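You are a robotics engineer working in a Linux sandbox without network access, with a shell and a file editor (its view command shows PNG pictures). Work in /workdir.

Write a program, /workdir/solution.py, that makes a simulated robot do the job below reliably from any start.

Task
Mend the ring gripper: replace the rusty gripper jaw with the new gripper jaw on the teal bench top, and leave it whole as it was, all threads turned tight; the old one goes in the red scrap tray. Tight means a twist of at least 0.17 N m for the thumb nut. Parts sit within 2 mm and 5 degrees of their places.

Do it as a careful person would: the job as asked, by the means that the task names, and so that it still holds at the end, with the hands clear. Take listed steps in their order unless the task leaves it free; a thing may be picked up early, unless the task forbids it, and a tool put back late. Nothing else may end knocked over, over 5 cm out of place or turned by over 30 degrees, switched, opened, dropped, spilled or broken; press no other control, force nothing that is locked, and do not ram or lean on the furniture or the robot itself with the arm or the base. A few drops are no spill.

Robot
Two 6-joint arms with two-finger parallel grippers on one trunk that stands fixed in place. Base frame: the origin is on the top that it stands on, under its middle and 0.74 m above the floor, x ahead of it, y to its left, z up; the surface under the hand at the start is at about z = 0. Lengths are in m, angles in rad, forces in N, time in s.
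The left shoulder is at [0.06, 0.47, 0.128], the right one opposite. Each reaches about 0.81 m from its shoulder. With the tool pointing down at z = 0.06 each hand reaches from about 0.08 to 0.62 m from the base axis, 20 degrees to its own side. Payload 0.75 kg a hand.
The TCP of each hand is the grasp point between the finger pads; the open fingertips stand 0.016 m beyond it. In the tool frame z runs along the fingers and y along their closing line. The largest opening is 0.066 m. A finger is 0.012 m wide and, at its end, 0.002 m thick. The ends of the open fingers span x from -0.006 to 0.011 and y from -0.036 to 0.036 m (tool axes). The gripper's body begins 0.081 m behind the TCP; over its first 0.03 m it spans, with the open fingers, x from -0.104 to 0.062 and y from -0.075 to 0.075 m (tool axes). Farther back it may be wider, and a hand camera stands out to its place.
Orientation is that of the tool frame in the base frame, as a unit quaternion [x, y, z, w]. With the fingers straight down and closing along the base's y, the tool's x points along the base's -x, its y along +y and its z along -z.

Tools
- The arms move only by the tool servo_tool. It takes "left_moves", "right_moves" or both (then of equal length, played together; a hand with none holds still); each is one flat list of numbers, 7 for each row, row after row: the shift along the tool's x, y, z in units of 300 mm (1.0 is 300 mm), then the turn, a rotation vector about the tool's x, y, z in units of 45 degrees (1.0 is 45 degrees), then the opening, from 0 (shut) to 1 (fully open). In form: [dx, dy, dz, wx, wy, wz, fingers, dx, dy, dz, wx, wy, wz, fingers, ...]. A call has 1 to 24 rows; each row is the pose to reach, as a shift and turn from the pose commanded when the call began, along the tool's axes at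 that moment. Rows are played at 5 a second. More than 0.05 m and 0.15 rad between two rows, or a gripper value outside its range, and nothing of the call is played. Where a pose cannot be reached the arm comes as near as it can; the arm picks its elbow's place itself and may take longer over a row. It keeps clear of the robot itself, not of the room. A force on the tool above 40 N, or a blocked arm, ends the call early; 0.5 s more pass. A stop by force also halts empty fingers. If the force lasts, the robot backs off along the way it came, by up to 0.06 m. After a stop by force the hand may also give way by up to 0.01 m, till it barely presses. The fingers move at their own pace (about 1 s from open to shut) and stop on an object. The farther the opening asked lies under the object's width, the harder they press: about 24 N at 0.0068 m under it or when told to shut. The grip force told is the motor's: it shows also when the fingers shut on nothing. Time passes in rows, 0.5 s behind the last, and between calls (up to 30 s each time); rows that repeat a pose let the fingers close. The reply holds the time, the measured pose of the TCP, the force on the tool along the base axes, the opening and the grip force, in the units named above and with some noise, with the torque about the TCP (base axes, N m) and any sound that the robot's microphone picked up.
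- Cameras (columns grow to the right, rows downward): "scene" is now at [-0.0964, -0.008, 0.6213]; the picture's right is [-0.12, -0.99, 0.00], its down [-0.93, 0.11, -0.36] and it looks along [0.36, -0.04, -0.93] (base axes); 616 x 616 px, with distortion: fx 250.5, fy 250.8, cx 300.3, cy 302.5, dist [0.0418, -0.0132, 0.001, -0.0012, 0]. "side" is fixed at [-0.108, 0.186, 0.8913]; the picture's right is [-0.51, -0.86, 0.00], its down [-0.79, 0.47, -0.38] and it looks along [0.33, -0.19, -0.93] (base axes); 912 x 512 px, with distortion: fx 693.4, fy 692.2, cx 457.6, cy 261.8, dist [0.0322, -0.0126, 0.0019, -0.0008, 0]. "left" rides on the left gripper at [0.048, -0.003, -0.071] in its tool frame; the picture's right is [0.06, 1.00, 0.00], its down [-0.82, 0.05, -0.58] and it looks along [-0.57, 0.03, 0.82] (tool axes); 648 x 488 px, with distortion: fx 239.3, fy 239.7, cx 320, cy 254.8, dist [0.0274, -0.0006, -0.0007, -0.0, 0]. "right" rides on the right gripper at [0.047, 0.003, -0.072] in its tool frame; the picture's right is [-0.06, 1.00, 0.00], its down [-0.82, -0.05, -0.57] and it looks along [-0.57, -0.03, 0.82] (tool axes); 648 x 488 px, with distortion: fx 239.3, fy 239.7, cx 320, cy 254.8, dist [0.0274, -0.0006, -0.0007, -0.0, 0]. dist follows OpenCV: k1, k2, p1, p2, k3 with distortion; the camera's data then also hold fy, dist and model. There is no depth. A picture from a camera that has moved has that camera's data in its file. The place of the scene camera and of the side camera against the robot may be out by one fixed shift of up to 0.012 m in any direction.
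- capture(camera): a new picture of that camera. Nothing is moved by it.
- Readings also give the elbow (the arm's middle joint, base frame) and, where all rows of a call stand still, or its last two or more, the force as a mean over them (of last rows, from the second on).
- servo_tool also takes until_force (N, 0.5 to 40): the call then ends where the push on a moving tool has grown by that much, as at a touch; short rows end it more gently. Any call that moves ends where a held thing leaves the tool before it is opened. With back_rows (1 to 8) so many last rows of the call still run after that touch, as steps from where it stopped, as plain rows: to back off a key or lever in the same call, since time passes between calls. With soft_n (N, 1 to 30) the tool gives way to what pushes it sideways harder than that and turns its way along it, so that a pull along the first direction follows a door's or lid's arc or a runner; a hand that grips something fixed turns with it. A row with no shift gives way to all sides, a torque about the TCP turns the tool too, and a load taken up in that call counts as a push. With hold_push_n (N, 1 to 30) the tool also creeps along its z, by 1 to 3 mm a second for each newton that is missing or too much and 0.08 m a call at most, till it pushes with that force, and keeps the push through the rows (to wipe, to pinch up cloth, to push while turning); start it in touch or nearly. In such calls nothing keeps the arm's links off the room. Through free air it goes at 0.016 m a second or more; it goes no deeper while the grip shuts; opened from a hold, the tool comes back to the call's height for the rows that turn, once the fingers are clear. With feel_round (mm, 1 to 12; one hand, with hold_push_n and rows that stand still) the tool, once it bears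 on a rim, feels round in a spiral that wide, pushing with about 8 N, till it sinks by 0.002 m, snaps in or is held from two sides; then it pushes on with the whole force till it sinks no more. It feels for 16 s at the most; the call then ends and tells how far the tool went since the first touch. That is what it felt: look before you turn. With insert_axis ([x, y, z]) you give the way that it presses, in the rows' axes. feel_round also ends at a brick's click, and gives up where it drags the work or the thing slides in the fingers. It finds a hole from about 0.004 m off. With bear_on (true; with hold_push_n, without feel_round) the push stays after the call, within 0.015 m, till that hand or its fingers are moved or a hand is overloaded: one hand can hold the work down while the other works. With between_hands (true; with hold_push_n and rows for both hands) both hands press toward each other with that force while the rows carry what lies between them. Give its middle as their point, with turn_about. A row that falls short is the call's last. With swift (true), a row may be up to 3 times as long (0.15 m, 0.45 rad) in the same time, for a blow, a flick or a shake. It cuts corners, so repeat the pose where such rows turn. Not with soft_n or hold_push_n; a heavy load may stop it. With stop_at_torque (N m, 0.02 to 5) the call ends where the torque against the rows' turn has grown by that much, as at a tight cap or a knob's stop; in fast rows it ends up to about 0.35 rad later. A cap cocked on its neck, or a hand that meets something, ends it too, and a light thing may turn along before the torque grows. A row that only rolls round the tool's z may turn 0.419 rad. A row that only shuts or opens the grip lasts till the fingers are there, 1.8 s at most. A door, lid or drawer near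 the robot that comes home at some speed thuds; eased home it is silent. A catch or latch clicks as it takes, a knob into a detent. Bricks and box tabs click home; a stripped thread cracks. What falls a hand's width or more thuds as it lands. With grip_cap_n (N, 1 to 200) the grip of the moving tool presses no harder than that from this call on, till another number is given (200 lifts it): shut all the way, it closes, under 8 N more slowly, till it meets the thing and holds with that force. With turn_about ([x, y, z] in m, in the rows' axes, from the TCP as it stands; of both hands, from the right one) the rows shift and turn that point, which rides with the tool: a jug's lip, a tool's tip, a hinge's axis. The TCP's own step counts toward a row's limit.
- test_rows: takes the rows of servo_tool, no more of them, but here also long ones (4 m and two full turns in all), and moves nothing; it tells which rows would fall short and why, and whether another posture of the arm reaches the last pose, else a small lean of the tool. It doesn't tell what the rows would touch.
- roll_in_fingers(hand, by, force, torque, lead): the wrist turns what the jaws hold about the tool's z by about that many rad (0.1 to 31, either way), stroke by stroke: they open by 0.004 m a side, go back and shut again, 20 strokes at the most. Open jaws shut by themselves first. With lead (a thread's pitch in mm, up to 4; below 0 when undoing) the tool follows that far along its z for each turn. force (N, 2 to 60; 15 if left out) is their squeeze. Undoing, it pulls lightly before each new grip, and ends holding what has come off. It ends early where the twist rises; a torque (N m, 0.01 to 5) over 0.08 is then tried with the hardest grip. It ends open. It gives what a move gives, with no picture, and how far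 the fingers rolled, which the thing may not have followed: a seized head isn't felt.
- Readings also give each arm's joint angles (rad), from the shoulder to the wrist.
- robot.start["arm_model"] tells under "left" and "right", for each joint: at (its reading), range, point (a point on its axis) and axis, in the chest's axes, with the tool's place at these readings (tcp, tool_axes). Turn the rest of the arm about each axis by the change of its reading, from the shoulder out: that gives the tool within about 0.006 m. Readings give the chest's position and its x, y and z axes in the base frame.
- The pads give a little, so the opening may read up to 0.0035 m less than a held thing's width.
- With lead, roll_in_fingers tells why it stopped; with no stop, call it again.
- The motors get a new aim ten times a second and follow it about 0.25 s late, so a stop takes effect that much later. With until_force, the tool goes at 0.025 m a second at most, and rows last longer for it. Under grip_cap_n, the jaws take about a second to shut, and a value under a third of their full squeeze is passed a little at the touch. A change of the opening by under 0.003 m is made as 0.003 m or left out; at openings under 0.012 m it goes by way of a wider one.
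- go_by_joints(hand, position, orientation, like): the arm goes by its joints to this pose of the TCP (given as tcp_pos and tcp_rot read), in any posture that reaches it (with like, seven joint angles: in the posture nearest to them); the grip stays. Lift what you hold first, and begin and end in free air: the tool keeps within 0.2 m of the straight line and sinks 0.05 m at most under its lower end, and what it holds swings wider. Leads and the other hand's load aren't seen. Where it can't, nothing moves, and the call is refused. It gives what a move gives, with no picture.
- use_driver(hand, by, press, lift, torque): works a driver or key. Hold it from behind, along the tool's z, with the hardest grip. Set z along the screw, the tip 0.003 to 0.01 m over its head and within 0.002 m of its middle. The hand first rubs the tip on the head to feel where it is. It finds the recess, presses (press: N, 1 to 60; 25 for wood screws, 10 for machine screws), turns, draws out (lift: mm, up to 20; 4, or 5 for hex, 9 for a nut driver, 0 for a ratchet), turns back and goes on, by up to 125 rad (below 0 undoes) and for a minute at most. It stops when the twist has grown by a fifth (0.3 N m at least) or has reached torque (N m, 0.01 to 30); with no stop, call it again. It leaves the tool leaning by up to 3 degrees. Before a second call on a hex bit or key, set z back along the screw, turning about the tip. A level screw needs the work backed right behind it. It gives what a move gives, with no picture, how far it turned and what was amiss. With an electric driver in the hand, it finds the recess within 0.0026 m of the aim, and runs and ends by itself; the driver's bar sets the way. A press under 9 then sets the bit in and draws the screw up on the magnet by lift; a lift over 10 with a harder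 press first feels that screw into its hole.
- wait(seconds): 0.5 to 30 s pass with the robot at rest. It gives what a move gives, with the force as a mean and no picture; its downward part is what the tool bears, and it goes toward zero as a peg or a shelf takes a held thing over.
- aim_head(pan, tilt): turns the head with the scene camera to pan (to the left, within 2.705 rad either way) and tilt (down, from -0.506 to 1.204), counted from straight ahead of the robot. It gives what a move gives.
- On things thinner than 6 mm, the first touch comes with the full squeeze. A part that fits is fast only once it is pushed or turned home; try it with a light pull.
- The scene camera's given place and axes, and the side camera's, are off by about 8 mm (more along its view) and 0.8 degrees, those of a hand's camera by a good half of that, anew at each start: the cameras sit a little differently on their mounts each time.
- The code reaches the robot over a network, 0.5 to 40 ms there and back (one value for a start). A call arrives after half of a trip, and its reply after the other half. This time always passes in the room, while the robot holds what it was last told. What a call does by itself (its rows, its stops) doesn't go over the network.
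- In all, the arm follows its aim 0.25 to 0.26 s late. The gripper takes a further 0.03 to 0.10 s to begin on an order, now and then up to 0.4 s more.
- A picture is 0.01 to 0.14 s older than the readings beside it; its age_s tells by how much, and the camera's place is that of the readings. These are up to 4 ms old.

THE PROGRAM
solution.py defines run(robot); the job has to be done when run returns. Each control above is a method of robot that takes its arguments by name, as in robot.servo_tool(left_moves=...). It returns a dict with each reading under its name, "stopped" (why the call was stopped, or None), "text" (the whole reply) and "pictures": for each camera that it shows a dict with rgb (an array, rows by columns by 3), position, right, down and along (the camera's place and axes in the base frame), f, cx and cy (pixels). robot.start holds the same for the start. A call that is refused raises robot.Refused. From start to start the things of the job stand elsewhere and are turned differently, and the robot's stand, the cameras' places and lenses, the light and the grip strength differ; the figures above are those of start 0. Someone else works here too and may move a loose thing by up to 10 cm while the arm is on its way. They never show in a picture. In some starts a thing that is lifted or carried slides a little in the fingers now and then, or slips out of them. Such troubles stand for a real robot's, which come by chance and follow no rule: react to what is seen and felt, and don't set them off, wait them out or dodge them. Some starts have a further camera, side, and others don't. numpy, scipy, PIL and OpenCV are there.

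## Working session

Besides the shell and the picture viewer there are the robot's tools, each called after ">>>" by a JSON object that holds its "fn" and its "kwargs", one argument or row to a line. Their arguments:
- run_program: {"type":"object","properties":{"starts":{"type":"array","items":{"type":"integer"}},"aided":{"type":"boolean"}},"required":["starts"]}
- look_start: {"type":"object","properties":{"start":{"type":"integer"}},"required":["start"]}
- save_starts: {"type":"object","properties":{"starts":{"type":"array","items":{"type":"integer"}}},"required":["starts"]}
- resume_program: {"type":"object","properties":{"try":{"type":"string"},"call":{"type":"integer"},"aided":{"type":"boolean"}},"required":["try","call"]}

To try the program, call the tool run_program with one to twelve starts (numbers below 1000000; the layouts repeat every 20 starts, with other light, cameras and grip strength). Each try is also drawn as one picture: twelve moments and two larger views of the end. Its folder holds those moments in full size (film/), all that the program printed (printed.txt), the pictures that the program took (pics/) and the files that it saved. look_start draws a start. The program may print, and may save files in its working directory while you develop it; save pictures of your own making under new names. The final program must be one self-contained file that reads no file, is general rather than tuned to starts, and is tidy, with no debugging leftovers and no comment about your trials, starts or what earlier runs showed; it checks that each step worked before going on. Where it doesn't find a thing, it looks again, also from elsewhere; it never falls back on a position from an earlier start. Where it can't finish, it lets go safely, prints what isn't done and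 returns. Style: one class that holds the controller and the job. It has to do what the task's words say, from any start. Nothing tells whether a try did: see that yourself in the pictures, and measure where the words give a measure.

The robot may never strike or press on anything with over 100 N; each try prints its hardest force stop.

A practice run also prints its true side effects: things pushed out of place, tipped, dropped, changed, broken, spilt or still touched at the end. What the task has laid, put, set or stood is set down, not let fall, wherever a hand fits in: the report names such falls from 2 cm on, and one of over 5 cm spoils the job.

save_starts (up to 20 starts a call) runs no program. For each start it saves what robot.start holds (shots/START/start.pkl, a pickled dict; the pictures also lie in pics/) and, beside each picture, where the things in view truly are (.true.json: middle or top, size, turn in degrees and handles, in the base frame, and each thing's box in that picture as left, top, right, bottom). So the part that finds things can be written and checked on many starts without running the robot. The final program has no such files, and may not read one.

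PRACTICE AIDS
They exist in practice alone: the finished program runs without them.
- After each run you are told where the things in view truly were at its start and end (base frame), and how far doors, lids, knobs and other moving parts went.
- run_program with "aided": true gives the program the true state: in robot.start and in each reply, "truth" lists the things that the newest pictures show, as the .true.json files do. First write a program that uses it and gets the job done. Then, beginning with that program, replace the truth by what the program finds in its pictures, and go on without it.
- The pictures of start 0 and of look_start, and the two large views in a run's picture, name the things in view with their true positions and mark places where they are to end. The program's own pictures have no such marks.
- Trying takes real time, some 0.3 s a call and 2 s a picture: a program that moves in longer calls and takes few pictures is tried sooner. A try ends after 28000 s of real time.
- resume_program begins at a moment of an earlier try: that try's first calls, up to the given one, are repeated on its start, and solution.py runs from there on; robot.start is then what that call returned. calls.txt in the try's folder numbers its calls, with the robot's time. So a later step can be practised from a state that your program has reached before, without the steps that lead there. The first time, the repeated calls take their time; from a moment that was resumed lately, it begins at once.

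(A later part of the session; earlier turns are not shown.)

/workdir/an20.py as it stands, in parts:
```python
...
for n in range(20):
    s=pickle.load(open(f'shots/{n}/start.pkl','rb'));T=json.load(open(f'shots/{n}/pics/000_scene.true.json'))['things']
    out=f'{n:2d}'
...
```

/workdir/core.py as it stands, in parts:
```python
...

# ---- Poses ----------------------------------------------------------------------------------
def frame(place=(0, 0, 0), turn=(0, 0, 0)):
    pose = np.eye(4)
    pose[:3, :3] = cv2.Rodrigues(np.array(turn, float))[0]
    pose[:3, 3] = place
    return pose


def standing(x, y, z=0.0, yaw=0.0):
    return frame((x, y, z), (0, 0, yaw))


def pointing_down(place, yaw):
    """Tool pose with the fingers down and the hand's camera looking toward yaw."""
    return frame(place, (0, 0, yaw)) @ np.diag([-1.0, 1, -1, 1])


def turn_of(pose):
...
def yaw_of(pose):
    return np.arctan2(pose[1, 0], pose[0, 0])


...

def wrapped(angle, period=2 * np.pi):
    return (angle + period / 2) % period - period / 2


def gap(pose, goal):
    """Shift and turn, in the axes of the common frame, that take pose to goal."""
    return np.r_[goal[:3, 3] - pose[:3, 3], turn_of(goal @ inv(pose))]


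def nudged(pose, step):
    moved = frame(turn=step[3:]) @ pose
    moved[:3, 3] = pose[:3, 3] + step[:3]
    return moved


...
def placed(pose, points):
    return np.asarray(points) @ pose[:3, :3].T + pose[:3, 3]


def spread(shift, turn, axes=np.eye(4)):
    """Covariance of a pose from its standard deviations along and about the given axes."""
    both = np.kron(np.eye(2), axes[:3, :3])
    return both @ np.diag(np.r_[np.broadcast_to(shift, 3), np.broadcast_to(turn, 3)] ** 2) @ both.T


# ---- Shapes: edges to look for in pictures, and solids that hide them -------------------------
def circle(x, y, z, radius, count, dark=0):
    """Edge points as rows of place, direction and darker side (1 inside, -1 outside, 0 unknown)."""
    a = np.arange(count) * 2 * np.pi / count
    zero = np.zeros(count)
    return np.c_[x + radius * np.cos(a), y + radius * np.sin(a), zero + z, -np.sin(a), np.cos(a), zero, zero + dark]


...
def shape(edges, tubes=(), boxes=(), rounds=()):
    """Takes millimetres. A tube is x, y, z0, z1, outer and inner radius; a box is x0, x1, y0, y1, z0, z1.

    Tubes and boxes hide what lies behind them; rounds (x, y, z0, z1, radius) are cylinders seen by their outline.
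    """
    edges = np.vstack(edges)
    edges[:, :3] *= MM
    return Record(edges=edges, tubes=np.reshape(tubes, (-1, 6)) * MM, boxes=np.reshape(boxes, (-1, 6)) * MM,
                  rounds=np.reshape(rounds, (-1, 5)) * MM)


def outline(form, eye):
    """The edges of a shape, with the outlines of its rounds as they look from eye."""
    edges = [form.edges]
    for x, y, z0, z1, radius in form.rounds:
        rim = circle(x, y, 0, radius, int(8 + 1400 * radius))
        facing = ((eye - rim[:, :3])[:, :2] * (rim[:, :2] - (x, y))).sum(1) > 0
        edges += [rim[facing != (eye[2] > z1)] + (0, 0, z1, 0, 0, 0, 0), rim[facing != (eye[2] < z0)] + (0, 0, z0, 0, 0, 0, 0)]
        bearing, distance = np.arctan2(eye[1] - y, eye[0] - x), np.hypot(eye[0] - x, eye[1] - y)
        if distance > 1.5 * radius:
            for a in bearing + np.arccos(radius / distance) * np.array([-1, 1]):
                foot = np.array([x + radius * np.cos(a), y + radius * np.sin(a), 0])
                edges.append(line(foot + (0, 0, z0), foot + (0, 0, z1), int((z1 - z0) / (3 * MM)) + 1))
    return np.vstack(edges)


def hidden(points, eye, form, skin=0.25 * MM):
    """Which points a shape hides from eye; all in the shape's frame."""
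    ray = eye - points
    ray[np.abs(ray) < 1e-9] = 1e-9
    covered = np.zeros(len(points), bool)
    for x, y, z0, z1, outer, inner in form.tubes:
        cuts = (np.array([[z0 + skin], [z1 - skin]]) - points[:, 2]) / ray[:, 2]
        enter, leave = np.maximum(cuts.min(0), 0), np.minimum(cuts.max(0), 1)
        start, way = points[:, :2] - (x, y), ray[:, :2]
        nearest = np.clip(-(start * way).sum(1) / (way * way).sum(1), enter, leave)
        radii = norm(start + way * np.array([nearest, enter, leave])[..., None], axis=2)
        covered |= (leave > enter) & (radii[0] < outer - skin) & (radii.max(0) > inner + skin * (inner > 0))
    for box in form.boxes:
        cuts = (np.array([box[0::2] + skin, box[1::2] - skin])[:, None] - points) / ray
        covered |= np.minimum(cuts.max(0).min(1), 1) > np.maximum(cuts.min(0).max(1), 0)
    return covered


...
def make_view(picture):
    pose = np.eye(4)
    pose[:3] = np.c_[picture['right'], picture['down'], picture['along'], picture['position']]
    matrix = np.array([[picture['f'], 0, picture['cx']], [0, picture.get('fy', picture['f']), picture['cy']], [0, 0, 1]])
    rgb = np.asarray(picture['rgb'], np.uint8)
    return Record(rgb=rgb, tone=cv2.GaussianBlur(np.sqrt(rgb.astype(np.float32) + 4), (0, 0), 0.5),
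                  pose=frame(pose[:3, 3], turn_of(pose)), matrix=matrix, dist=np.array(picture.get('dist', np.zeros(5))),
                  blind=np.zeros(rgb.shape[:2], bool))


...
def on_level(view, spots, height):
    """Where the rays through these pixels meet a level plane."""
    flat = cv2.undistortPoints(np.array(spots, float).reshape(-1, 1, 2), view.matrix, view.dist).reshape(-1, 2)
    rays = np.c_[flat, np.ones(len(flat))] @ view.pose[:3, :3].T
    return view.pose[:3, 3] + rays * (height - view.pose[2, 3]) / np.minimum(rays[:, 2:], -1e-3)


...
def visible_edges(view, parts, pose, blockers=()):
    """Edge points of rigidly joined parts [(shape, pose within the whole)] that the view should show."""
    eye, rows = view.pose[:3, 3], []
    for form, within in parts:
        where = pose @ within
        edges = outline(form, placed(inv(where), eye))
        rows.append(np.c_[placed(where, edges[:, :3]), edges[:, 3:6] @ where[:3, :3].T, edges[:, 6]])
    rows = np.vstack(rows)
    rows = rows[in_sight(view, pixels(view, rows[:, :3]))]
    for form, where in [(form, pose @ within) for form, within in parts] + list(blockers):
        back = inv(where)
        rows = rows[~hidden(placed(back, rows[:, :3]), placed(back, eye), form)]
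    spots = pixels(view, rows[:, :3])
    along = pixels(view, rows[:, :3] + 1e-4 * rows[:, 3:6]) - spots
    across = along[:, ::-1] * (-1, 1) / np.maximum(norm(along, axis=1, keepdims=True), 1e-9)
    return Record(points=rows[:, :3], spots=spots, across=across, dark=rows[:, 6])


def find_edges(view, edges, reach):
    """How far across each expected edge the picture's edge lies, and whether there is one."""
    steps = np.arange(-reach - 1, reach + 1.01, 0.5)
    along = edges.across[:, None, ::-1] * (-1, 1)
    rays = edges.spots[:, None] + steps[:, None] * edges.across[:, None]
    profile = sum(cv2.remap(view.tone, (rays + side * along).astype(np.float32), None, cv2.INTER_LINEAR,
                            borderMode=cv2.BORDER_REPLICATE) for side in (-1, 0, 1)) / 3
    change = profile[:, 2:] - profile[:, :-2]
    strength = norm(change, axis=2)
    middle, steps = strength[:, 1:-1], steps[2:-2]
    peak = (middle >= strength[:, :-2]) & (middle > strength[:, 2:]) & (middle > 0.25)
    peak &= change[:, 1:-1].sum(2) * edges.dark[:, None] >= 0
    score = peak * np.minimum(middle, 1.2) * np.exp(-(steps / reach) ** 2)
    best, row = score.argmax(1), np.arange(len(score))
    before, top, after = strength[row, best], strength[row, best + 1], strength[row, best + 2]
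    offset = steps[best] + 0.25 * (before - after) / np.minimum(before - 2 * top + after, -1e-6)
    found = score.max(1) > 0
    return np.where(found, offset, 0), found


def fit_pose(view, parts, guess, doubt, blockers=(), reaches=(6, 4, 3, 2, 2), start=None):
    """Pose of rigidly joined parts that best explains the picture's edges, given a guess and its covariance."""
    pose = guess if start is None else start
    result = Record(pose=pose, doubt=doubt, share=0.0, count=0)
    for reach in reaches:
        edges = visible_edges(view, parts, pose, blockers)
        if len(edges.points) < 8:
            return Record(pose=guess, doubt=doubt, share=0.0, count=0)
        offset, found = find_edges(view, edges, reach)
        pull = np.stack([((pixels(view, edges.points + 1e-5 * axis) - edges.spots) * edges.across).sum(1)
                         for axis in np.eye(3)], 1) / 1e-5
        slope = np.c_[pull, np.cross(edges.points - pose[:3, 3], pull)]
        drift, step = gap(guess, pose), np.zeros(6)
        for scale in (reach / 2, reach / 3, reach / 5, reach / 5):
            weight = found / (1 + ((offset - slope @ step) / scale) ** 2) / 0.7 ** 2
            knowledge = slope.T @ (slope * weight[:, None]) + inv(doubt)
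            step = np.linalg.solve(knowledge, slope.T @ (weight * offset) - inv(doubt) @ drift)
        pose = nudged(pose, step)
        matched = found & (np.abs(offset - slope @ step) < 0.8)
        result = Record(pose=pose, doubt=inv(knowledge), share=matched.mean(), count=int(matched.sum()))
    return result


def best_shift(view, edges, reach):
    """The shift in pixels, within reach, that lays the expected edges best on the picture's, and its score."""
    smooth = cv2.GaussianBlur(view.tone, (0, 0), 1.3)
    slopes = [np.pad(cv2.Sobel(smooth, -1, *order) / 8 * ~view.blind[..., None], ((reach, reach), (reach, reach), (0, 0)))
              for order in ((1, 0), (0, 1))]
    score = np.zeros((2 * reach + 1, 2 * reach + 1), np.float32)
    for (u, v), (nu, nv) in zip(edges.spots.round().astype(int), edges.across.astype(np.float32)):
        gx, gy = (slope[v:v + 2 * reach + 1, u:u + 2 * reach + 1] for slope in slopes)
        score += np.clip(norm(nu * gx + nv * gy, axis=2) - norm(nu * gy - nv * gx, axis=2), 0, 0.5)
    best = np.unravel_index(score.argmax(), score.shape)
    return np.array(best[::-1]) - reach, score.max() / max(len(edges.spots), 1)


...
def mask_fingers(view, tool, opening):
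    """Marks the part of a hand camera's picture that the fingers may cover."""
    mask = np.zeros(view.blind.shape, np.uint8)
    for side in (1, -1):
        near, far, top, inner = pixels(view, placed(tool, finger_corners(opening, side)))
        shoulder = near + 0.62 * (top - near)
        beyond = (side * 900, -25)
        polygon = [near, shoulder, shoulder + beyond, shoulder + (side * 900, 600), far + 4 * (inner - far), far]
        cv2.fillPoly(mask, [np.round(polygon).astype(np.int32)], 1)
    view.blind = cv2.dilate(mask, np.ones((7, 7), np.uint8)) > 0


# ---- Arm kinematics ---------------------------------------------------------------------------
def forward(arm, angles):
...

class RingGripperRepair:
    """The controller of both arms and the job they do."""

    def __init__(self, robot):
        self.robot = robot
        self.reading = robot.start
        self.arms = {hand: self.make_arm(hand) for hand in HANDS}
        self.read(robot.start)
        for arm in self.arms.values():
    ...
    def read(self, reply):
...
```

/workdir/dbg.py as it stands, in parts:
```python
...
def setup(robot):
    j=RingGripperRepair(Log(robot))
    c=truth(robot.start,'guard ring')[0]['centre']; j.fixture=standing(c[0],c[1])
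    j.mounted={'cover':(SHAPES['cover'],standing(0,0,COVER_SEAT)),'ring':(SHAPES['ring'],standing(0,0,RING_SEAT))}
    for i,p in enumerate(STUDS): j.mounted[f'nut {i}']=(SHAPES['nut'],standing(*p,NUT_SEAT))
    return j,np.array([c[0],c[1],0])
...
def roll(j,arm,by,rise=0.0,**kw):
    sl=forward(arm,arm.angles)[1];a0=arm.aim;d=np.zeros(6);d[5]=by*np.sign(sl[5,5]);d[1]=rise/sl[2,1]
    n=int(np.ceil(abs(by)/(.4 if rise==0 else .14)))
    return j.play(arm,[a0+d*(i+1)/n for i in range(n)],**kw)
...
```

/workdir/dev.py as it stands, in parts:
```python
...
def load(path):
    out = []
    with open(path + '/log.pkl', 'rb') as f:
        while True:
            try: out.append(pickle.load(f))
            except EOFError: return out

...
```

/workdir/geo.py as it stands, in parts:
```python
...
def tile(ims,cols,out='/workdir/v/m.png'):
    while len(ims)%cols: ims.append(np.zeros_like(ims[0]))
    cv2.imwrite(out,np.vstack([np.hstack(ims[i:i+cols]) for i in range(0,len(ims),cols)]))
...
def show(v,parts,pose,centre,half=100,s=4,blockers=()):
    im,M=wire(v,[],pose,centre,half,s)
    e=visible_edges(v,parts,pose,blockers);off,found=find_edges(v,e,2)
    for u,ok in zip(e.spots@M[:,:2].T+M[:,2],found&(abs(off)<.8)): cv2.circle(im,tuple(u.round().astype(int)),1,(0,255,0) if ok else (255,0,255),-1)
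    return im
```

```bash
cd /workdir && cat > part1.py <<'EOF'
"""Replaces the rusty jaw of the ring gripper.

All places are reckoned in a frame that is tied to the ring gripper as the scene camera first sees it. The
hand cameras measure the arms' errors against it, and every part is measured by fitting its edges.
"""
import itertools
from types import SimpleNamespace as Record

import cv2
import numpy as np
from numpy.linalg import inv, norm

MM, DEG, TURN = 0.001, np.pi / 180, 2 * np.pi
HANDS = ('left', 'right')
SAME = np.eye(4)

# ---- The robot ------------------------------------------------------------------------------
JOINTS = [0, 1, 3, 4, 5, 6]                                 # the readings that belong to real joints
FRICTION = np.array([2, 19, 7.0, 1.5, 3.5, 6.0]) * 1e-3     # lag of a moving joint behind its aim
JERK = np.array([1.3, 3, 2.5, 1.5, 2, 2.5]) * 1e-3          # scatter of a joint's small steps
FULL_OPENING, FINGERTIP, REACH = 66 * MM, 16 * MM, 590 * MM
FINGER = np.array([[9.1, 0.19, 15.5], [-0.89, -0.11, 14.74],        # corners of a finger's outline:
                   [15.34, 17.73, -20], [-15.8, 3.99, -25]]) * MM   # two at the tip, two farther up
FINGER_BALLS = np.array([[4, 1, 11, 5], [3, 3, 0, 9], [0, 8, -20, 15], [0, 14, -50, 20]]) * MM
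HAND_BALLS = np.array([[0, 55, -88, 28], [0, -55, -88, 28], [0, 0, -90, 30], [45, 0, -80, 20], [-45, 0, -125, 26],
                       [-82, 12, -120, 28], [-82, -12, -120, 28], [0, 0, -150, 40], [0, 0, -200, 45]]) * MM

# ---- The ring gripper, in its own frame -----------------------------------------------------
STUDS = [45 * MM * np.array([np.cos(a), np.sin(a)]) for a in np.radians([90, 210, 330])]
SLOTS = np.radians([30, 150, 270])
JAW_RADIUS, JAW_SEAT, COVER_SEAT, RING_SEAT, NUT_SEAT = 25.5 * MM, 42 * MM, 60 * MM, 65 * MM, 69 * MM
PITCH, THREAD = 1 * MM, 6 * MM
TRAY_FLOOR = 4 * MM
OVER_BENCH = 62 * MM                                        # what travels this high clears all loose parts

# ---- Colours, as bounds on log(red / green), log(green / blue) and brightness against the bench's
TINTS = dict(teal=((-1.0, -0.2), (-0.35, 0.3), (0.2, 9)), orange=((0.3, 1.0), (0.55, 2.5), (0.35, 9)),
             red=((0.55, 2.0), (-0.4, 0.35), (0.15, 9)), brass=((-0.6, 0.4), (0.4, 2.5), (0.15, 9)),
             rust=((0.2, 0.8), (0.1, 0.7), (0.1, 0.9)), steel=((-0.17, 0.17), (-0.2, 0.2), (0.65, 9)))


class Trouble(Exception):
    """A step of the job did not work."""


EOF
python - <<'EOF'
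s=open('/workdir/core.py').read()
a=s.index("# ---- Poses");b=s.index("# ---- Shapes")
poses=s[a:b].replace("axes=np.eye(4)","axes=SAME").replace("period=2 * np.pi","period=TURN")
open('/workdir/part1.py','a').write(poses)
EOF
cat > part2.py <<'EOF'
# ---- Shapes: edges to look for in pictures, and solids that hide them -------------------------
def circle(x, y, z, radius, count, dark=0):
    """Edge points as rows of place, direction and darker side (1 inside, -1 outside, 0 unknown)."""
    a = np.arange(count) * TURN / count
    zero = np.zeros(count)
    return np.c_[x + radius * np.cos(a), y + radius * np.sin(a), zero + z, -np.sin(a), np.cos(a), zero, zero + dark]


def line(start, end, count, dark=0):
    start, way = np.array(start, float), np.subtract(end, start)
    along = (np.arange(count)[:, None] + 0.5) / count
    return np.c_[start + way * along, np.tile(np.r_[way / norm(way), dark], (count, 1))]


def rectangle(x0, x1, y0, y1, z, pitch, margin):
    corners = np.array([(x0, y0, z), (x1, y0, z), (x1, y1, z), (x0, y1, z)], float)
    sides = []
    for start, end in zip(corners, np.roll(corners, -1, 0)):
        length = norm(end - start)
        trim = (end - start) * margin / length
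        sides.append(line(start + trim, end - trim, max(2, round((length - 2 * margin) / pitch))))
    return np.vstack(sides)


def box_edges(x0, x1, y0, y1, z0, z1):
    uprights = [line((x, y, z0 + 1), (x, y, z1 - 1), int((z1 - z0) / 3)) for x in (x0, x1) for y in (y0, y1)]
    return np.vstack([rectangle(x0, x1, y0, y1, z1, 1.5, 0.8)] + uprights)


def shape(edges, tubes=(), boxes=(), rounds=()):
    """Takes millimetres. A tube is x, y, z0, z1, outer and inner radius; a box is x0, x1, y0, y1, z0, z1.

    Tubes and boxes hide what lies behind them; rounds (x, y, z0, z1, radius) are cylinders seen by their outline.
    """
    edges = np.vstack(edges)
    edges[:, :3] *= MM
    corners = [circle(x, y, z, outer, 12)[:, :3] for x, y, z0, z1, outer, _ in tubes for z in (z0, z1)]
    corners += [list(itertools.product(box[:2], box[2:4], box[4:])) for box in boxes]
    return Record(edges=edges, tubes=np.reshape(tubes, (-1, 6)) * MM, boxes=np.reshape(boxes, (-1, 6)) * MM,
                  rounds=np.reshape(rounds, (-1, 5)) * MM, corners=np.vstack(corners or [edges[:, :3] / MM]) * MM)


def outline(form, eye):
    """The edges of a shape, with the outlines of its rounds as they look from eye."""
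    edges = [form.edges]
    for x, y, z0, z1, radius in form.rounds:
        low, high = (circle(x, y, z, radius, int(12 + 1400 * radius)) for z in (z0, z1))
        facing = ((eye - low[:, :3])[:, :2] * (low[:, :2] - (x, y))).sum(1) > 0
        edges += [high[facing != (eye[2] > z1)], low[facing != (eye[2] < z0)]]
        bearing, distance = np.arctan2(eye[1] - y, eye[0] - x), np.hypot(eye[0] - x, eye[1] - y)
        if distance > 1.5 * radius:
            for a in bearing + np.arccos(radius / distance) * np.array([-1, 1]):
                foot = np.array([x + radius * np.cos(a), y + radius * np.sin(a), 0])
                edges.append(line(foot + (0, 0, z0), foot + (0, 0, z1), int((z1 - z0) / (3 * MM)) + 1))
    return np.vstack(edges)


def hidden(points, eye, form, skin=0.25 * MM):
    """Which points a shape hides from eye; all in the shape's frame."""
    ray = eye - points
    ray[np.abs(ray) < 1e-9] = 1e-9
    covered = np.zeros(len(points), bool)
    for x, y, z0, z1, outer, inner in form.tubes:
        cuts = (np.array([[z0 + skin], [z1 - skin]]) - points[:, 2]) / ray[:, 2]
        enter, leave = np.maximum(cuts.min(0), 0), np.minimum(cuts.max(0), 1)
        start, way = points[:, :2] - (x, y), ray[:, :2]
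        nearest = np.clip(-(start * way).sum(1) / (way * way).sum(1), enter, leave)
        radii = norm(start + way * np.array([nearest, enter, leave])[..., None], axis=2)
        covered |= (leave > enter) & (radii[0] < outer - skin) & (radii.max(0) > inner + skin * (inner > 0))
    for box in form.boxes:
        cuts = (np.array([box[0::2] + skin, box[1::2] - skin])[:, None] - points) / ray
        covered |= np.minimum(cuts.max(0).min(1), 1) > np.maximum(cuts.min(0).max(1), 0)
    return covered


def distance_to(form, points):
    """How far points lie outside a shape's solids (bores count as filled); all in the shape's frame."""
    points = points[:, None]
    tubes, boxes = form.tubes, form.boxes
    aside = norm(points[..., :2] - tubes[:, :2], axis=2) - tubes[:, 4]
    above = np.maximum(points[..., 2] - tubes[:, 3], tubes[:, 2] - points[..., 2])
    beyond = np.concatenate([np.stack([aside, above, np.minimum(aside, 0)], 2),
                             np.maximum(points - boxes[:, 1::2], boxes[:, 0::2] - points)], 1)
    return (norm(np.maximum(beyond, 0), axis=2) + np.minimum(beyond.max(2), 0)).min(1)


def body_shape():
    studs = np.array(STUDS) / MM
    screws = itertools.product((-54.3, 54.3), (-68.4, 68.4))
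    posts = [(x, y, *size) for x, y in studs for size in ((49.6, 60, 6), (60, 76.8, 3))]
    return shape([rectangle(-66.4, 66.4, -80.44, 80.44, 9.4, 4, 8), circle(0, 0, 49.6, 55.05, 70)]
                 + [circle(x, y, 11.9, 5.15, 12, 1) for x, y in screws],
                 tubes=[(0, 0, 9.4, 49.6, 55.05, 0)] + [(*post, 0) for post in posts],
                 boxes=[(-66.4, 66.4, -80.44, 80.44, 0, 9.4)], rounds=posts)


def flange_shape(thickness, height, collar, bore):
    return shape([circle(0, 0, height, bore, 36), circle(0, 0, height, collar, 36), circle(0, 0, 0, bore, 24)]
                 + [circle(x, y, thickness, 3.2, 14) for x, y in np.array(STUDS) / MM],
                 tubes=[(0, 0, 0, thickness, 55, bore), (0, 0, 0, height, collar, bore)],
                 rounds=[(0, 0, 0, thickness, 55)])


def nut_shape():
    return shape([circle(0, 0, 34, 2.9, 12, 1)], tubes=[(0, 0, 20, 34, 10.8, 0), (0, 0, 0, 20, 6.5, 0)],
                 rounds=[(0, 0, 20, 34, 10.82), (0, 0, 0, 20, 6.5)])


def jaw_shape():
    blocks = [(-16.5, 16.5, -7, 7, 0, 17.7), (-16.5, -9.5, -5, 5, 17.7, 39.8), (-16.5, -11.5, -4, 4, 39.8, 48)]
    return shape([box_edges(*block) for block in blocks] + [rectangle(-16.5, 16.5, -7, 7, 0, 2, 0.8)], boxes=blocks)


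def tray_shape():
    walls = [(-65, -61, -50, 50), (61, 65, -50, 50), (-65, 65, -50, -46), (-65, 65, 46, 50)]
    return shape([rectangle(-65, 65, -50, 50, z, 6, 6) for z in (0, 30)], boxes=[(*wall, 0, 30) for wall in walls])


def grips(x, height, ahead, yaws):
    """Tool poses in a part's frame that hold its point x this far along the tool's x; millimetres and degrees."""
    return [pointing_down((x * MM, 0, height * MM), yaw * DEG) @ frame((-ahead * MM, 0, 0)) for yaw in yaws]


def resting(form, *turns):
    """Poses in which a shape lies on the bench, turned by these rotation vectors, with its middle over the origin."""
    poses = []
    for turn in turns:
        corners = placed(frame(turn=np.radians(turn)), form.corners)
        poses.append(frame(-np.r_[corners[:, :2].mean(0) * any(turn), corners[:, 2].min()], np.radians(turn)))
    return poses


def kind(form, area, yaws, turns=(), **handling):
    """A kind of thing: how it may stand and how large it looks (cm2), and how it is held and fitted."""
    return Record(form=form, area=area, yaws=np.radians(yaws), rests=resting(form, (0, 0, 0), *turns), **handling)


BODY = body_shape()
MAST = [(shape([circle(0, 0, 0, 50, 4)], tubes=[(0, 0, 0, 50, 50, 0), (0, 0, 50, 95, 40, 0)]), SAME),
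        (shape([circle(0, 0, 0, 21, 4)], tubes=[(0, 0, z, z + 100, 21, 0) for z in range(0, 500, 100)]),
         frame((-0.008, 0, 0.09), (0, -0.24, 0)))]
LEAFLET = shape([line((0, -210, 0), (0, 210, 0), 2)], boxes=[(0, 30, y, y + 105, 0, 300) for y in range(-210, 210, 105)])
LEAFLET_LEAN = 27 * DEG

# width: as the fingers read it; catch: the height above its seat at which a part sticks when it is not lined up.
TRAY = kind(tray_shape(), (40, 400), range(-90, 90, 6))
RING = kind(flange_shape(4, 20, 25.9, 22.5), (30, 200), range(-60, 60, 4), grips=grips(0, 23, 3, (270, 30, 150)),
            width=50.6 * MM, opening=66 * MM, catch=19 * MM, home=0)
COVER = kind(flange_shape(5, 24, 21.8, 18.25), (30, 200), range(-60, 60, 4), grips=grips(0, 24, 3, (270, 30, 150)),
             width=43 * MM, opening=60 * MM, catch=16.8 * MM, home=0)
NUT = kind(nut_shape(), (1, 20), range(0, 360, 15), [(85, 0, 0), (180, 0, 0)], grips=grips(0, 35, 1, [0]),
           width=20.8 * MM, opening=32 * MM, catch=9 * MM, home=THREAD)
JAW = kind(jaw_shape(), (0.6, 20), range(0, 360, 10), [(90, 0, 0), (-90, 0, 0), (0, -90, 0), (0, 133, 0)],
           grips=grips(-2.5, 28, 4, (180, 0)), width=13.2 * MM, opening=28 * MM, catch=7.6 * MM, home=0)


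# ---- Pictures -------------------------------------------------------------------------------
def make_view(picture):
    pose = np.eye(4)
    pose[:3] = np.c_[picture['right'], picture['down'], picture['along'], picture['position']]
    rgb = np.asarray(picture['rgb'], np.uint8)
    return Record(rgb=rgb, tone=cv2.GaussianBlur(np.sqrt(rgb.astype(np.float32) + 4), (0, 0), 0.5),
                  pose=frame(pose[:3, 3], turn_of(pose)), dist=np.array(picture.get('dist', np.zeros(5))),
                  matrix=np.array([[picture['f'], 0, picture['cx']],
                                   [0, picture.get('fy', picture['f']), picture['cy']], [0, 0, 1]]),
                  blind=np.zeros(rgb.shape[:2], bool), slopes=None, colours=None)


def pixels(view, points):
    seen = placed(inv(view.pose), points)
    x, y = np.moveaxis(seen[..., :2] / np.maximum(seen[..., 2:], 1e-3), -1, 0)
    r2 = np.minimum(x * x + y * y, 5)
    k1, k2, p1, p2, k3 = view.dist
    radial = 1 + r2 * (k1 + r2 * (k2 + r2 * k3))
    bent = np.stack([x * radial + 2 * p1 * x * y + p2 * (r2 + 2 * x * x),
                     y * radial + 2 * p2 * x * y + p1 * (r2 + 2 * y * y)], -1)
    return bent * view.matrix.diagonal()[:2] + view.matrix[:2, 2]


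def on_level(view, spots, height):
    """Where the rays through these pixels meet a level plane."""
    flat = cv2.undistortPoints(np.array(spots, float).reshape(-1, 1, 2), view.matrix, view.dist).reshape(-1, 2)
    rays = np.c_[flat, np.ones(len(flat))] @ view.pose[:3, :3].T
    return view.pose[:3, 3] + rays * (height - view.pose[2, 3]) / np.minimum(rays[:, 2:], -1e-3)


def in_sight(view, spots, margin=3):
    height, width = view.blind.shape
    inside = ((spots >= margin) & (spots < (width - margin, height - margin))).all(-1)
    inside[inside] = ~view.blind[spots[inside, 1].astype(int), spots[inside, 0].astype(int)]
    return inside


def shown(view, mask, points):
    """Which points are in sight at pixels of the mask."""
    spots = pixels(view, points)
    seen = in_sight(view, spots)
    seen[seen] = mask[spots[seen, 1].round().astype(int), spots[seen, 0].round().astype(int)]
    return seen


def tinted(view, tint):
    """The pixels of a colour; the teal of the bench sets the picture's colour balance and brightness."""
    if view.colours is None:
        red, green, blue = np.moveaxis(cv2.blur(view.rgb, (3, 3)).astype(np.float32) + 8, -1, 0)
        view.colours = np.stack([np.log(red / green), np.log(green / blue), green], -1)
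        bench = view.colours[(view.colours[..., 0] < -0.18) & (np.abs(view.colours[..., 1]) < 0.25)]
        usual = np.median(bench, 0) if len(bench) > 3000 else (-0.36, 0, 130)
        view.colours = (view.colours - (usual[0] + 0.38, usual[1] + 0.04, 0)) / (1, 1, usual[2])
    low, high = np.transpose(TINTS[tint])
    return ((view.colours > low) & (view.colours < high)).all(-1) & ~view.blind


def covered(view, solids, grow=0):
    """The pixels that the convex outlines of [(shape, pose)] cover."""
    mask = np.zeros(view.blind.shape, np.uint8)
    for form, pose in solids:
        corners = placed(pose, form.corners)
        corners = corners[placed(inv(view.pose), corners)[:, 2] > 0.02]
        if len(corners) > 2:
            cv2.fillConvexPoly(mask, cv2.convexHull(pixels(view, corners).round().astype(np.int32)), 1)
    return cv2.dilate(mask, np.ones((2 * grow + 1, 2 * grow + 1), np.uint8)) > 0


def patches(view, mask, area, height):
    """Places, at this height, of the mask's patches with an area in the given range (cm2); the largest first."""
    mask = cv2.morphologyEx(mask.astype(np.uint8), cv2.MORPH_CLOSE, np.ones((3, 3), np.uint8))
    _, _, stats, centres = cv2.connectedComponentsWithStats(mask)
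    if len(centres) < 2:
        return []
    places = on_level(view, centres[1:], height)
    areas = stats[1:, cv2.CC_STAT_AREA] * (100 * placed(inv(view.pose), places)[:, 2] / view.matrix[0, 0]) ** 2
    within = (areas > area[0]) & (areas < area[1]) & (stats[1:, cv2.CC_STAT_AREA] > 8)
    within &= (places[:, 0] > -0.1) & (places[:, 0] < 0.6) & (np.abs(places[:, 1]) < 0.5)
    return list(places[within][np.argsort(-areas[within])])


def visible_edges(view, parts, pose, blockers=()):
    """Edge points of rigidly joined parts [(shape, pose within the whole)] that the view should show."""
    eye, rows = view.pose[:3, 3], []
    for form, within in parts:
        where = pose @ within
        edges = outline(form, placed(inv(where), eye))
        rows.append(np.c_[placed(where, edges[:, :3]), edges[:, 3:6] @ where[:3, :3].T, edges[:, 6]])
    rows = np.vstack(rows)
    rows = rows[in_sight(view, pixels(view, rows[:, :3]))]
    for form, where in [(form, pose @ within) for form, within in parts] + list(blockers):
        back = inv(where)
        rows = rows[~hidden(placed(back, rows[:, :3]), placed(back, eye), form)]
    spots = pixels(view, rows[:, :3])
    along = pixels(view, rows[:, :3] + 1e-4 * rows[:, 3:6]) - spots
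    across = along[:, ::-1] * (-1, 1) / np.maximum(norm(along, axis=1, keepdims=True), 1e-9)
    return Record(points=rows[:, :3], spots=spots, across=across, dark=rows[:, 6])


def find_edges(view, edges, reach):
    """How far across each expected edge the picture's edge lies, and whether there is one."""
    steps = np.arange(-reach - 1, reach + 1.01, 0.5)
    along = edges.across[:, None, ::-1] * (-1, 1)
    rays = edges.spots[:, None] + steps[:, None] * edges.across[:, None]
    profile = sum(cv2.remap(view.tone, (rays + side * along).astype(np.float32), None, cv2.INTER_LINEAR,
                            borderMode=cv2.BORDER_REPLICATE) for side in (-1, 0, 1)) / 3
    change = profile[:, 2:] - profile[:, :-2]
    strength = norm(change, axis=2)
    middle, steps = strength[:, 1:-1], steps[2:-2]
    peak = (middle >= strength[:, :-2]) & (middle > strength[:, 2:]) & (middle > 0.25)
    peak &= change[:, 1:-1].sum(2) * edges.dark[:, None] >= 0
    score = peak * np.minimum(middle, 1.2) * np.exp(-(steps / reach) ** 2)
    best, row = score.argmax(1), np.arange(len(score))
    before, top, after = strength[row, best], strength[row, best + 1], strength[row, best + 2]
    offset = steps[best] + 0.25 * (before - after) / np.minimum(before - 2 * top + after, -1e-6)
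    found = score.max(1) > 0
    return np.where(found, offset, 0), found


def fit_pose(view, parts, guess, doubt, blockers=(), reaches=(5, 3, 2, 2), start=None):
    """Pose of rigidly joined parts that best explains the picture's edges, given a guess and its covariance."""
    pose = guess if start is None else start
    for reach in reaches:
        edges = visible_edges(view, parts, pose, blockers)
        if len(edges.points) < 8:
            return Record(pose=guess, doubt=doubt, share=0.0, count=0)
        offset, found = find_edges(view, edges, reach)
        pull = np.stack([((pixels(view, edges.points + 1e-5 * axis) - edges.spots) * edges.across).sum(1)
                         for axis in np.eye(3)], 1) / 1e-5
        slope = np.c_[pull, np.cross(edges.points - pose[:3, 3], pull)]
        drift, step = gap(guess, pose), np.zeros(6)
        for scale in (reach / 2, reach / 3, reach / 5, reach / 5):
            weight = found / (1 + ((offset - slope @ step) / scale) ** 2) / 0.7 ** 2
            knowledge = slope.T @ (slope * weight[:, None]) + inv(doubt)
            step = np.linalg.solve(knowledge, slope.T @ (weight * offset) - inv(doubt) @ drift)
        pose = nudged(pose, step)
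    matched = found & (np.abs(offset - slope @ step) < 0.8)
    return Record(pose=pose, doubt=inv(knowledge), share=matched.mean(), count=int(matched.sum()))


def best_shift(view, edges, reach, border=60):
    """The shift in pixels, within reach, that lays the expected edges best on the picture's, and its score."""
    if view.slopes is None:
        smooth = cv2.GaussianBlur(view.tone, (0, 0), 0.9)
        gx, gy = (cv2.Sobel(smooth, -1, *order) / 8 * ~view.blind[..., None] for order in ((1, 0), (0, 1)))
        view.slopes = [np.pad(np.clip(norm(c * gx + s * gy, axis=2) - norm(c * gy - s * gx, axis=2), 0, 0.5), border)
                       for c, s in circle(0, 0, 0, 1, 24)[:12, :2].astype(np.float32)]
    score = np.zeros((2 * reach + 1, 2 * reach + 1), np.float32)
    ways = np.round(np.arctan2(edges.across[:, 1], edges.across[:, 0]) / (15 * DEG)).astype(int) % 12
    for (u, v), way in zip(edges.spots.round().astype(int) + border - reach, ways):
        score += view.slopes[way][v:v + 2 * reach + 1, u:u + 2 * reach + 1]
    best = np.unravel_index(score.argmax(), score.shape)
    return np.array(best[::-1]) - reach, score.max() / (len(edges.spots) + 20)


def best_fit(view, parts, guesses, doubt, blockers, reach, keep=4):
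    """Slides each guess sideways by up to reach pixels onto the picture's edges, and fits the most promising."""
    starts = []
    for guess in guesses:
        edges = visible_edges(view, parts, guess, blockers)
        if len(edges.points) >= 12:
            shift, score = best_shift(view, edges, reach)
            middle = edges.spots.mean(0)
            here, there = on_level(view, [middle, middle + shift], edges.points[:, 2].mean())
            starts.append((score, frame(there - here) @ guess))
    starts.sort(key=lambda start: -start[0])
    fits = [fit_pose(view, parts, start, doubt, blockers) for _, start in starts[:keep]]
    return max(fits, key=merit, default=Record(pose=None, share=0.0, count=0))


def merit(fit):
    return fit.share * fit.count / (fit.count + 20)


def finger_corners(opening, side):
    return (FINGER + (0, opening / 2, 0)) * (1, side, 1)


def finger_shape(opening):
    edges = []
    for side in (1, -1):
        near, far, top, inner = finger_corners(opening, side) / MM
        edges += [line(near + 0.1 * (top - near), near + 0.75 * (top - near), 14, -side),
                  line(near + 0.2 * (far - near), near + 0.8 * (far - near), 5, side),
                  line(far + 0.05 * (inner - far), inner, 16, side)]
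    return shape(edges)


def mask_fingers(view, tool, opening):
    """Marks the part of a hand camera's picture that the fingers may cover."""
    mask = np.zeros(view.blind.shape, np.uint8)
    for side in (1, -1):
        near, far, top, inner = pixels(view, placed(tool, finger_corners(opening, side)))
        shoulder = near + 0.62 * (top - near)
        beyond = (side * 900, -25)
        polygon = [near, shoulder, shoulder + beyond, shoulder + (side * 900, 600), far + 4 * (inner - far), far]
        cv2.fillPoly(mask, [np.round(polygon).astype(np.int32)], 1)
    view.blind = cv2.dilate(mask, np.ones((7, 7), np.uint8)) > 0


def find_leaflet(view, known):
    """Pose of the leaflet's foot line: the nearest long, straight border between the bench and paper."""
    xs, ys = np.arange(0.1, 0.7, 2.5 * MM), np.arange(-0.5, 0.5, 5 * MM)
    grid = np.stack(np.broadcast_arrays(xs[None], ys[:, None], 0.0), -1)
    bench, unknown = shown(view, tinted(view, 'teal'), grid), shown(view, known, grid)
    paper = shown(view, tinted(view, 'steel'), grid) & ~unknown
    border = grid[:, :-34][(bench | unknown)[:, :-34] & ~bench[:, 1:-33] & paper[:, 2:-32] & ~paper[:, :-34]
                           & ~np.any([bench[:, i:i - 34] for i in range(2, 34)], 0)]
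    lines = []
    for yaw in np.radians(np.arange(-45, 46)):
        ahead, along, _ = placed(standing(0, 0, 0, -yaw), border).T
        for distance in np.arange(0.1, 0.7, 4 * MM):
            on_line = np.sort(along[np.abs(ahead - distance) < 5 * MM])
            if len(on_line) > 25:
                lines.append((len(on_line), distance, yaw, on_line[1], on_line[-2]))
    if not lines:
        return None
    nearest = min(one[1] for one in lines)
    _, distance, yaw, low, high = max(one for one in lines if one[1] < nearest + 0.03)
    return standing(0, 0, 0, yaw) @ frame((distance, (low + high) / 2, 0), (0, LEAFLET_LEAN, 0))


EOF
python - <<'EOF'
s=open('/workdir/core.py').read()
a=s.index("# ---- Arm kinematics");b=s.index("class RingGripperRepair")
open('/workdir/part3.py','w').write(s[a:b])
EOF
cat part1.py part2.py part3.py > base.py
cat > an21.py <<'EOF'
from base import *
import pickle,json,time
np.set_printoptions(suppress=True,precision=1,linewidth=200)
A=[(BODY,SAME),(COVER.form,standing(0,0,COVER_SEAT)),(RING.form,standing(0,0,RING_SEAT))]+[(NUT.form,standing(*p,NUT_SEAT)) for p in STUDS]
ims=[]
for n in range(20):
    s=pickle.load(open(f'shots/{n}/start.pkl','rb'));T=json.load(open(f'shots/{n}/pics/000_scene.true.json'))['things']
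    tr={};[tr.setdefault(t['name'],t) for t in T]
    v=make_view(s['pictures']['scene']);t0=time.time()
    P=patches(v,tinted(v,'orange'),(15,200),.07)
    G=[standing(*p[:2],0,y) for p in P for y in np.radians(range(0,360,10))]
    f=best_fit(v,A,G,spread((.01,.01,.008),np.radians((.8,.8,8))),(),8,6)
    F=standing(*f.pose[:2,3],0,yaw_of(f.pose));v.pose=F@inv(f.pose)@v.pose
    off=F[:2,3]-tr['guard ring']['centre'][:2]
    out=f'{n} blobs {len(P)} share {f.share:.2f} off {off*1e3} yaw {yaw_of(F)/DEG:.1f} z {f.pose[2,3]*1e3:.1f}'
    S=[(BODY,F)]+[(a,F@b) for a,b in A]
    P=patches(v,tinted(v,'red'),TRAY.area,.02)
    g=best_fit(v,[(TRAY.form,SAME)],[standing(*p[:2],0,y) for p in P for y in TRAY.yaws],spread((.01,.01,.001),np.radians((.3,.3,8))),S,8)
    if g.count: out+=f" | tray {g.share:.2f} {(g.pose[:2,3]-off-tr['scrap tray']['centre'][:2])*1e3} {wrapped(yaw_of(g.pose)/DEG-tr['scrap tray']['yaw'],180):.0f}";S.append((TRAY.form,g.pose))
    Lf=find_leaflet(v,covered(v,S,3))
    if Lf is not None:
        S.append((LEAFLET,Lf))
        if 'leaflet' in tr:
            t=tr['leaflet'];Q=standing(*(t['centre'][:2]+off),0,(t['yaw']+90)*DEG)@frame((-.0965,0,0))
            out+=f" | leaf {(inv(Q)@Lf)[:2,3]*1e3} {(yaw_of(Lf)-yaw_of(Q))/DEG:.0f}"
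        else: out+=f' | leaf at {Lf[:2,3]*1e3}'
    cov=covered(v,S+MAST,3)
    P=patches(v,tinted(v,'steel')&~cov,JAW.area,.02)
    out+=f" | jaw {[list(((p[:2]-off-tr['gripper jaw']['centre'][:2])*1e3).round()) for p in P]}".replace('np.float64','')
    print(out,round(time.time()-t0,1))
    im=v.rgb[...,::-1].copy();im[cov]=im[cov]//2+np.array([60,0,60],np.uint8)
    for p in P: cv2.circle(im,tuple(pixels(v,p[None])[0].astype(int)),9,(0,255,0))
    ims.append(im[60:420,110:490])
cv2.imwrite('v/m.png',np.vstack([np.hstack(ims[i:i+5]) for i in range(0,20,5)]))
EOF
python an21.py
```

```text
0 blobs 2 share 0.84 off [ 4.2 -0.2] yaw -0.5 z -9.8 | tray 0.73 [-3.4  0.5] -0 | leaf [-1.9 -3.6] 0 | jaw [[(3.0), (0.0)]] 1.0
1 blobs 2 share 0.85 off [0.9 4.6] yaw 0.1 z -9.9 | tray 0.79 [-1.9 -1.5] 1 | leaf [-2.9 -1.8] -0 | jaw [[(3.0), (1.0)]] 1.0
2 blobs 2 share 0.79 off [-5.9 -4.8] yaw 0.3 z -5.4 | tray 0.66 [-1.6 -0.5] 0 | leaf [-2.4 -1.6] 1 | jaw [[(1.0), (-1.0)], [(-349.0), (91.0)]] 1.0
3 blobs 2 share 0.82 off [ -6.7 -14.6] yaw -0.5 z -5.7 | tray 0.67 [-2.4  2.9] -1 | leaf [-1.7 -4.2] 0 | jaw [[(-0.0), (-0.0)]] 1.0
4 blobs 2 share 0.82 off [7.3 8.9] yaw -0.7 z -14.6 | tray 0.77 [-5.   1.5] -0 | leaf [-0.7 -4.6] 0 | jaw [[(-3.0), (-1.0)], [(-301.0), (110.0)]] 1.0
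5 blobs 2 share 0.82 off [  5.  -13.7] yaw -0.0 z -3.2 | tray 0.73 [-1.7 -0.9] 0 | leaf [ 0.1 -0.1] 0 | jaw [[(1.0), (1.0)], [(-118.0), (-208.0)]] 1.0
6 blobs 2 share 0.83 off [-9.1 11.5] yaw 0.8 z -15.1 | tray 0.77 [ 1.6 -3.1] 1 | leaf [-0.4 -0.7] 1 | jaw [[(-3.0), (3.0)]] 1.0
7 blobs 2 share 0.80 off [-11.6 -10.5] yaw -0.6 z -21.0 | tray 0.88 [-3.2  0.8] -0 | leaf [-2.6 -5.4] -1 | jaw [[(5.0), (1.0)], [(-345.0), (-201.0)]] 1.0Traceback (most recent call last):
  File "/workdir/an21.py", line 19, in <module>
    if g.count: out+=f" | tray {g.share:.2f} {(g.pose[:2,3]-off-tr['scrap tray']['centre'][:2])*1e3} {wrapped(yaw_of(g.pose)/DEG-tr['scrap tray']['yaw'],180):.0f}";S.append((TRAY.form,g.pose))
                                                                ~~^^^^^^^^^^^^^^
KeyError: 'scrap tray'
```

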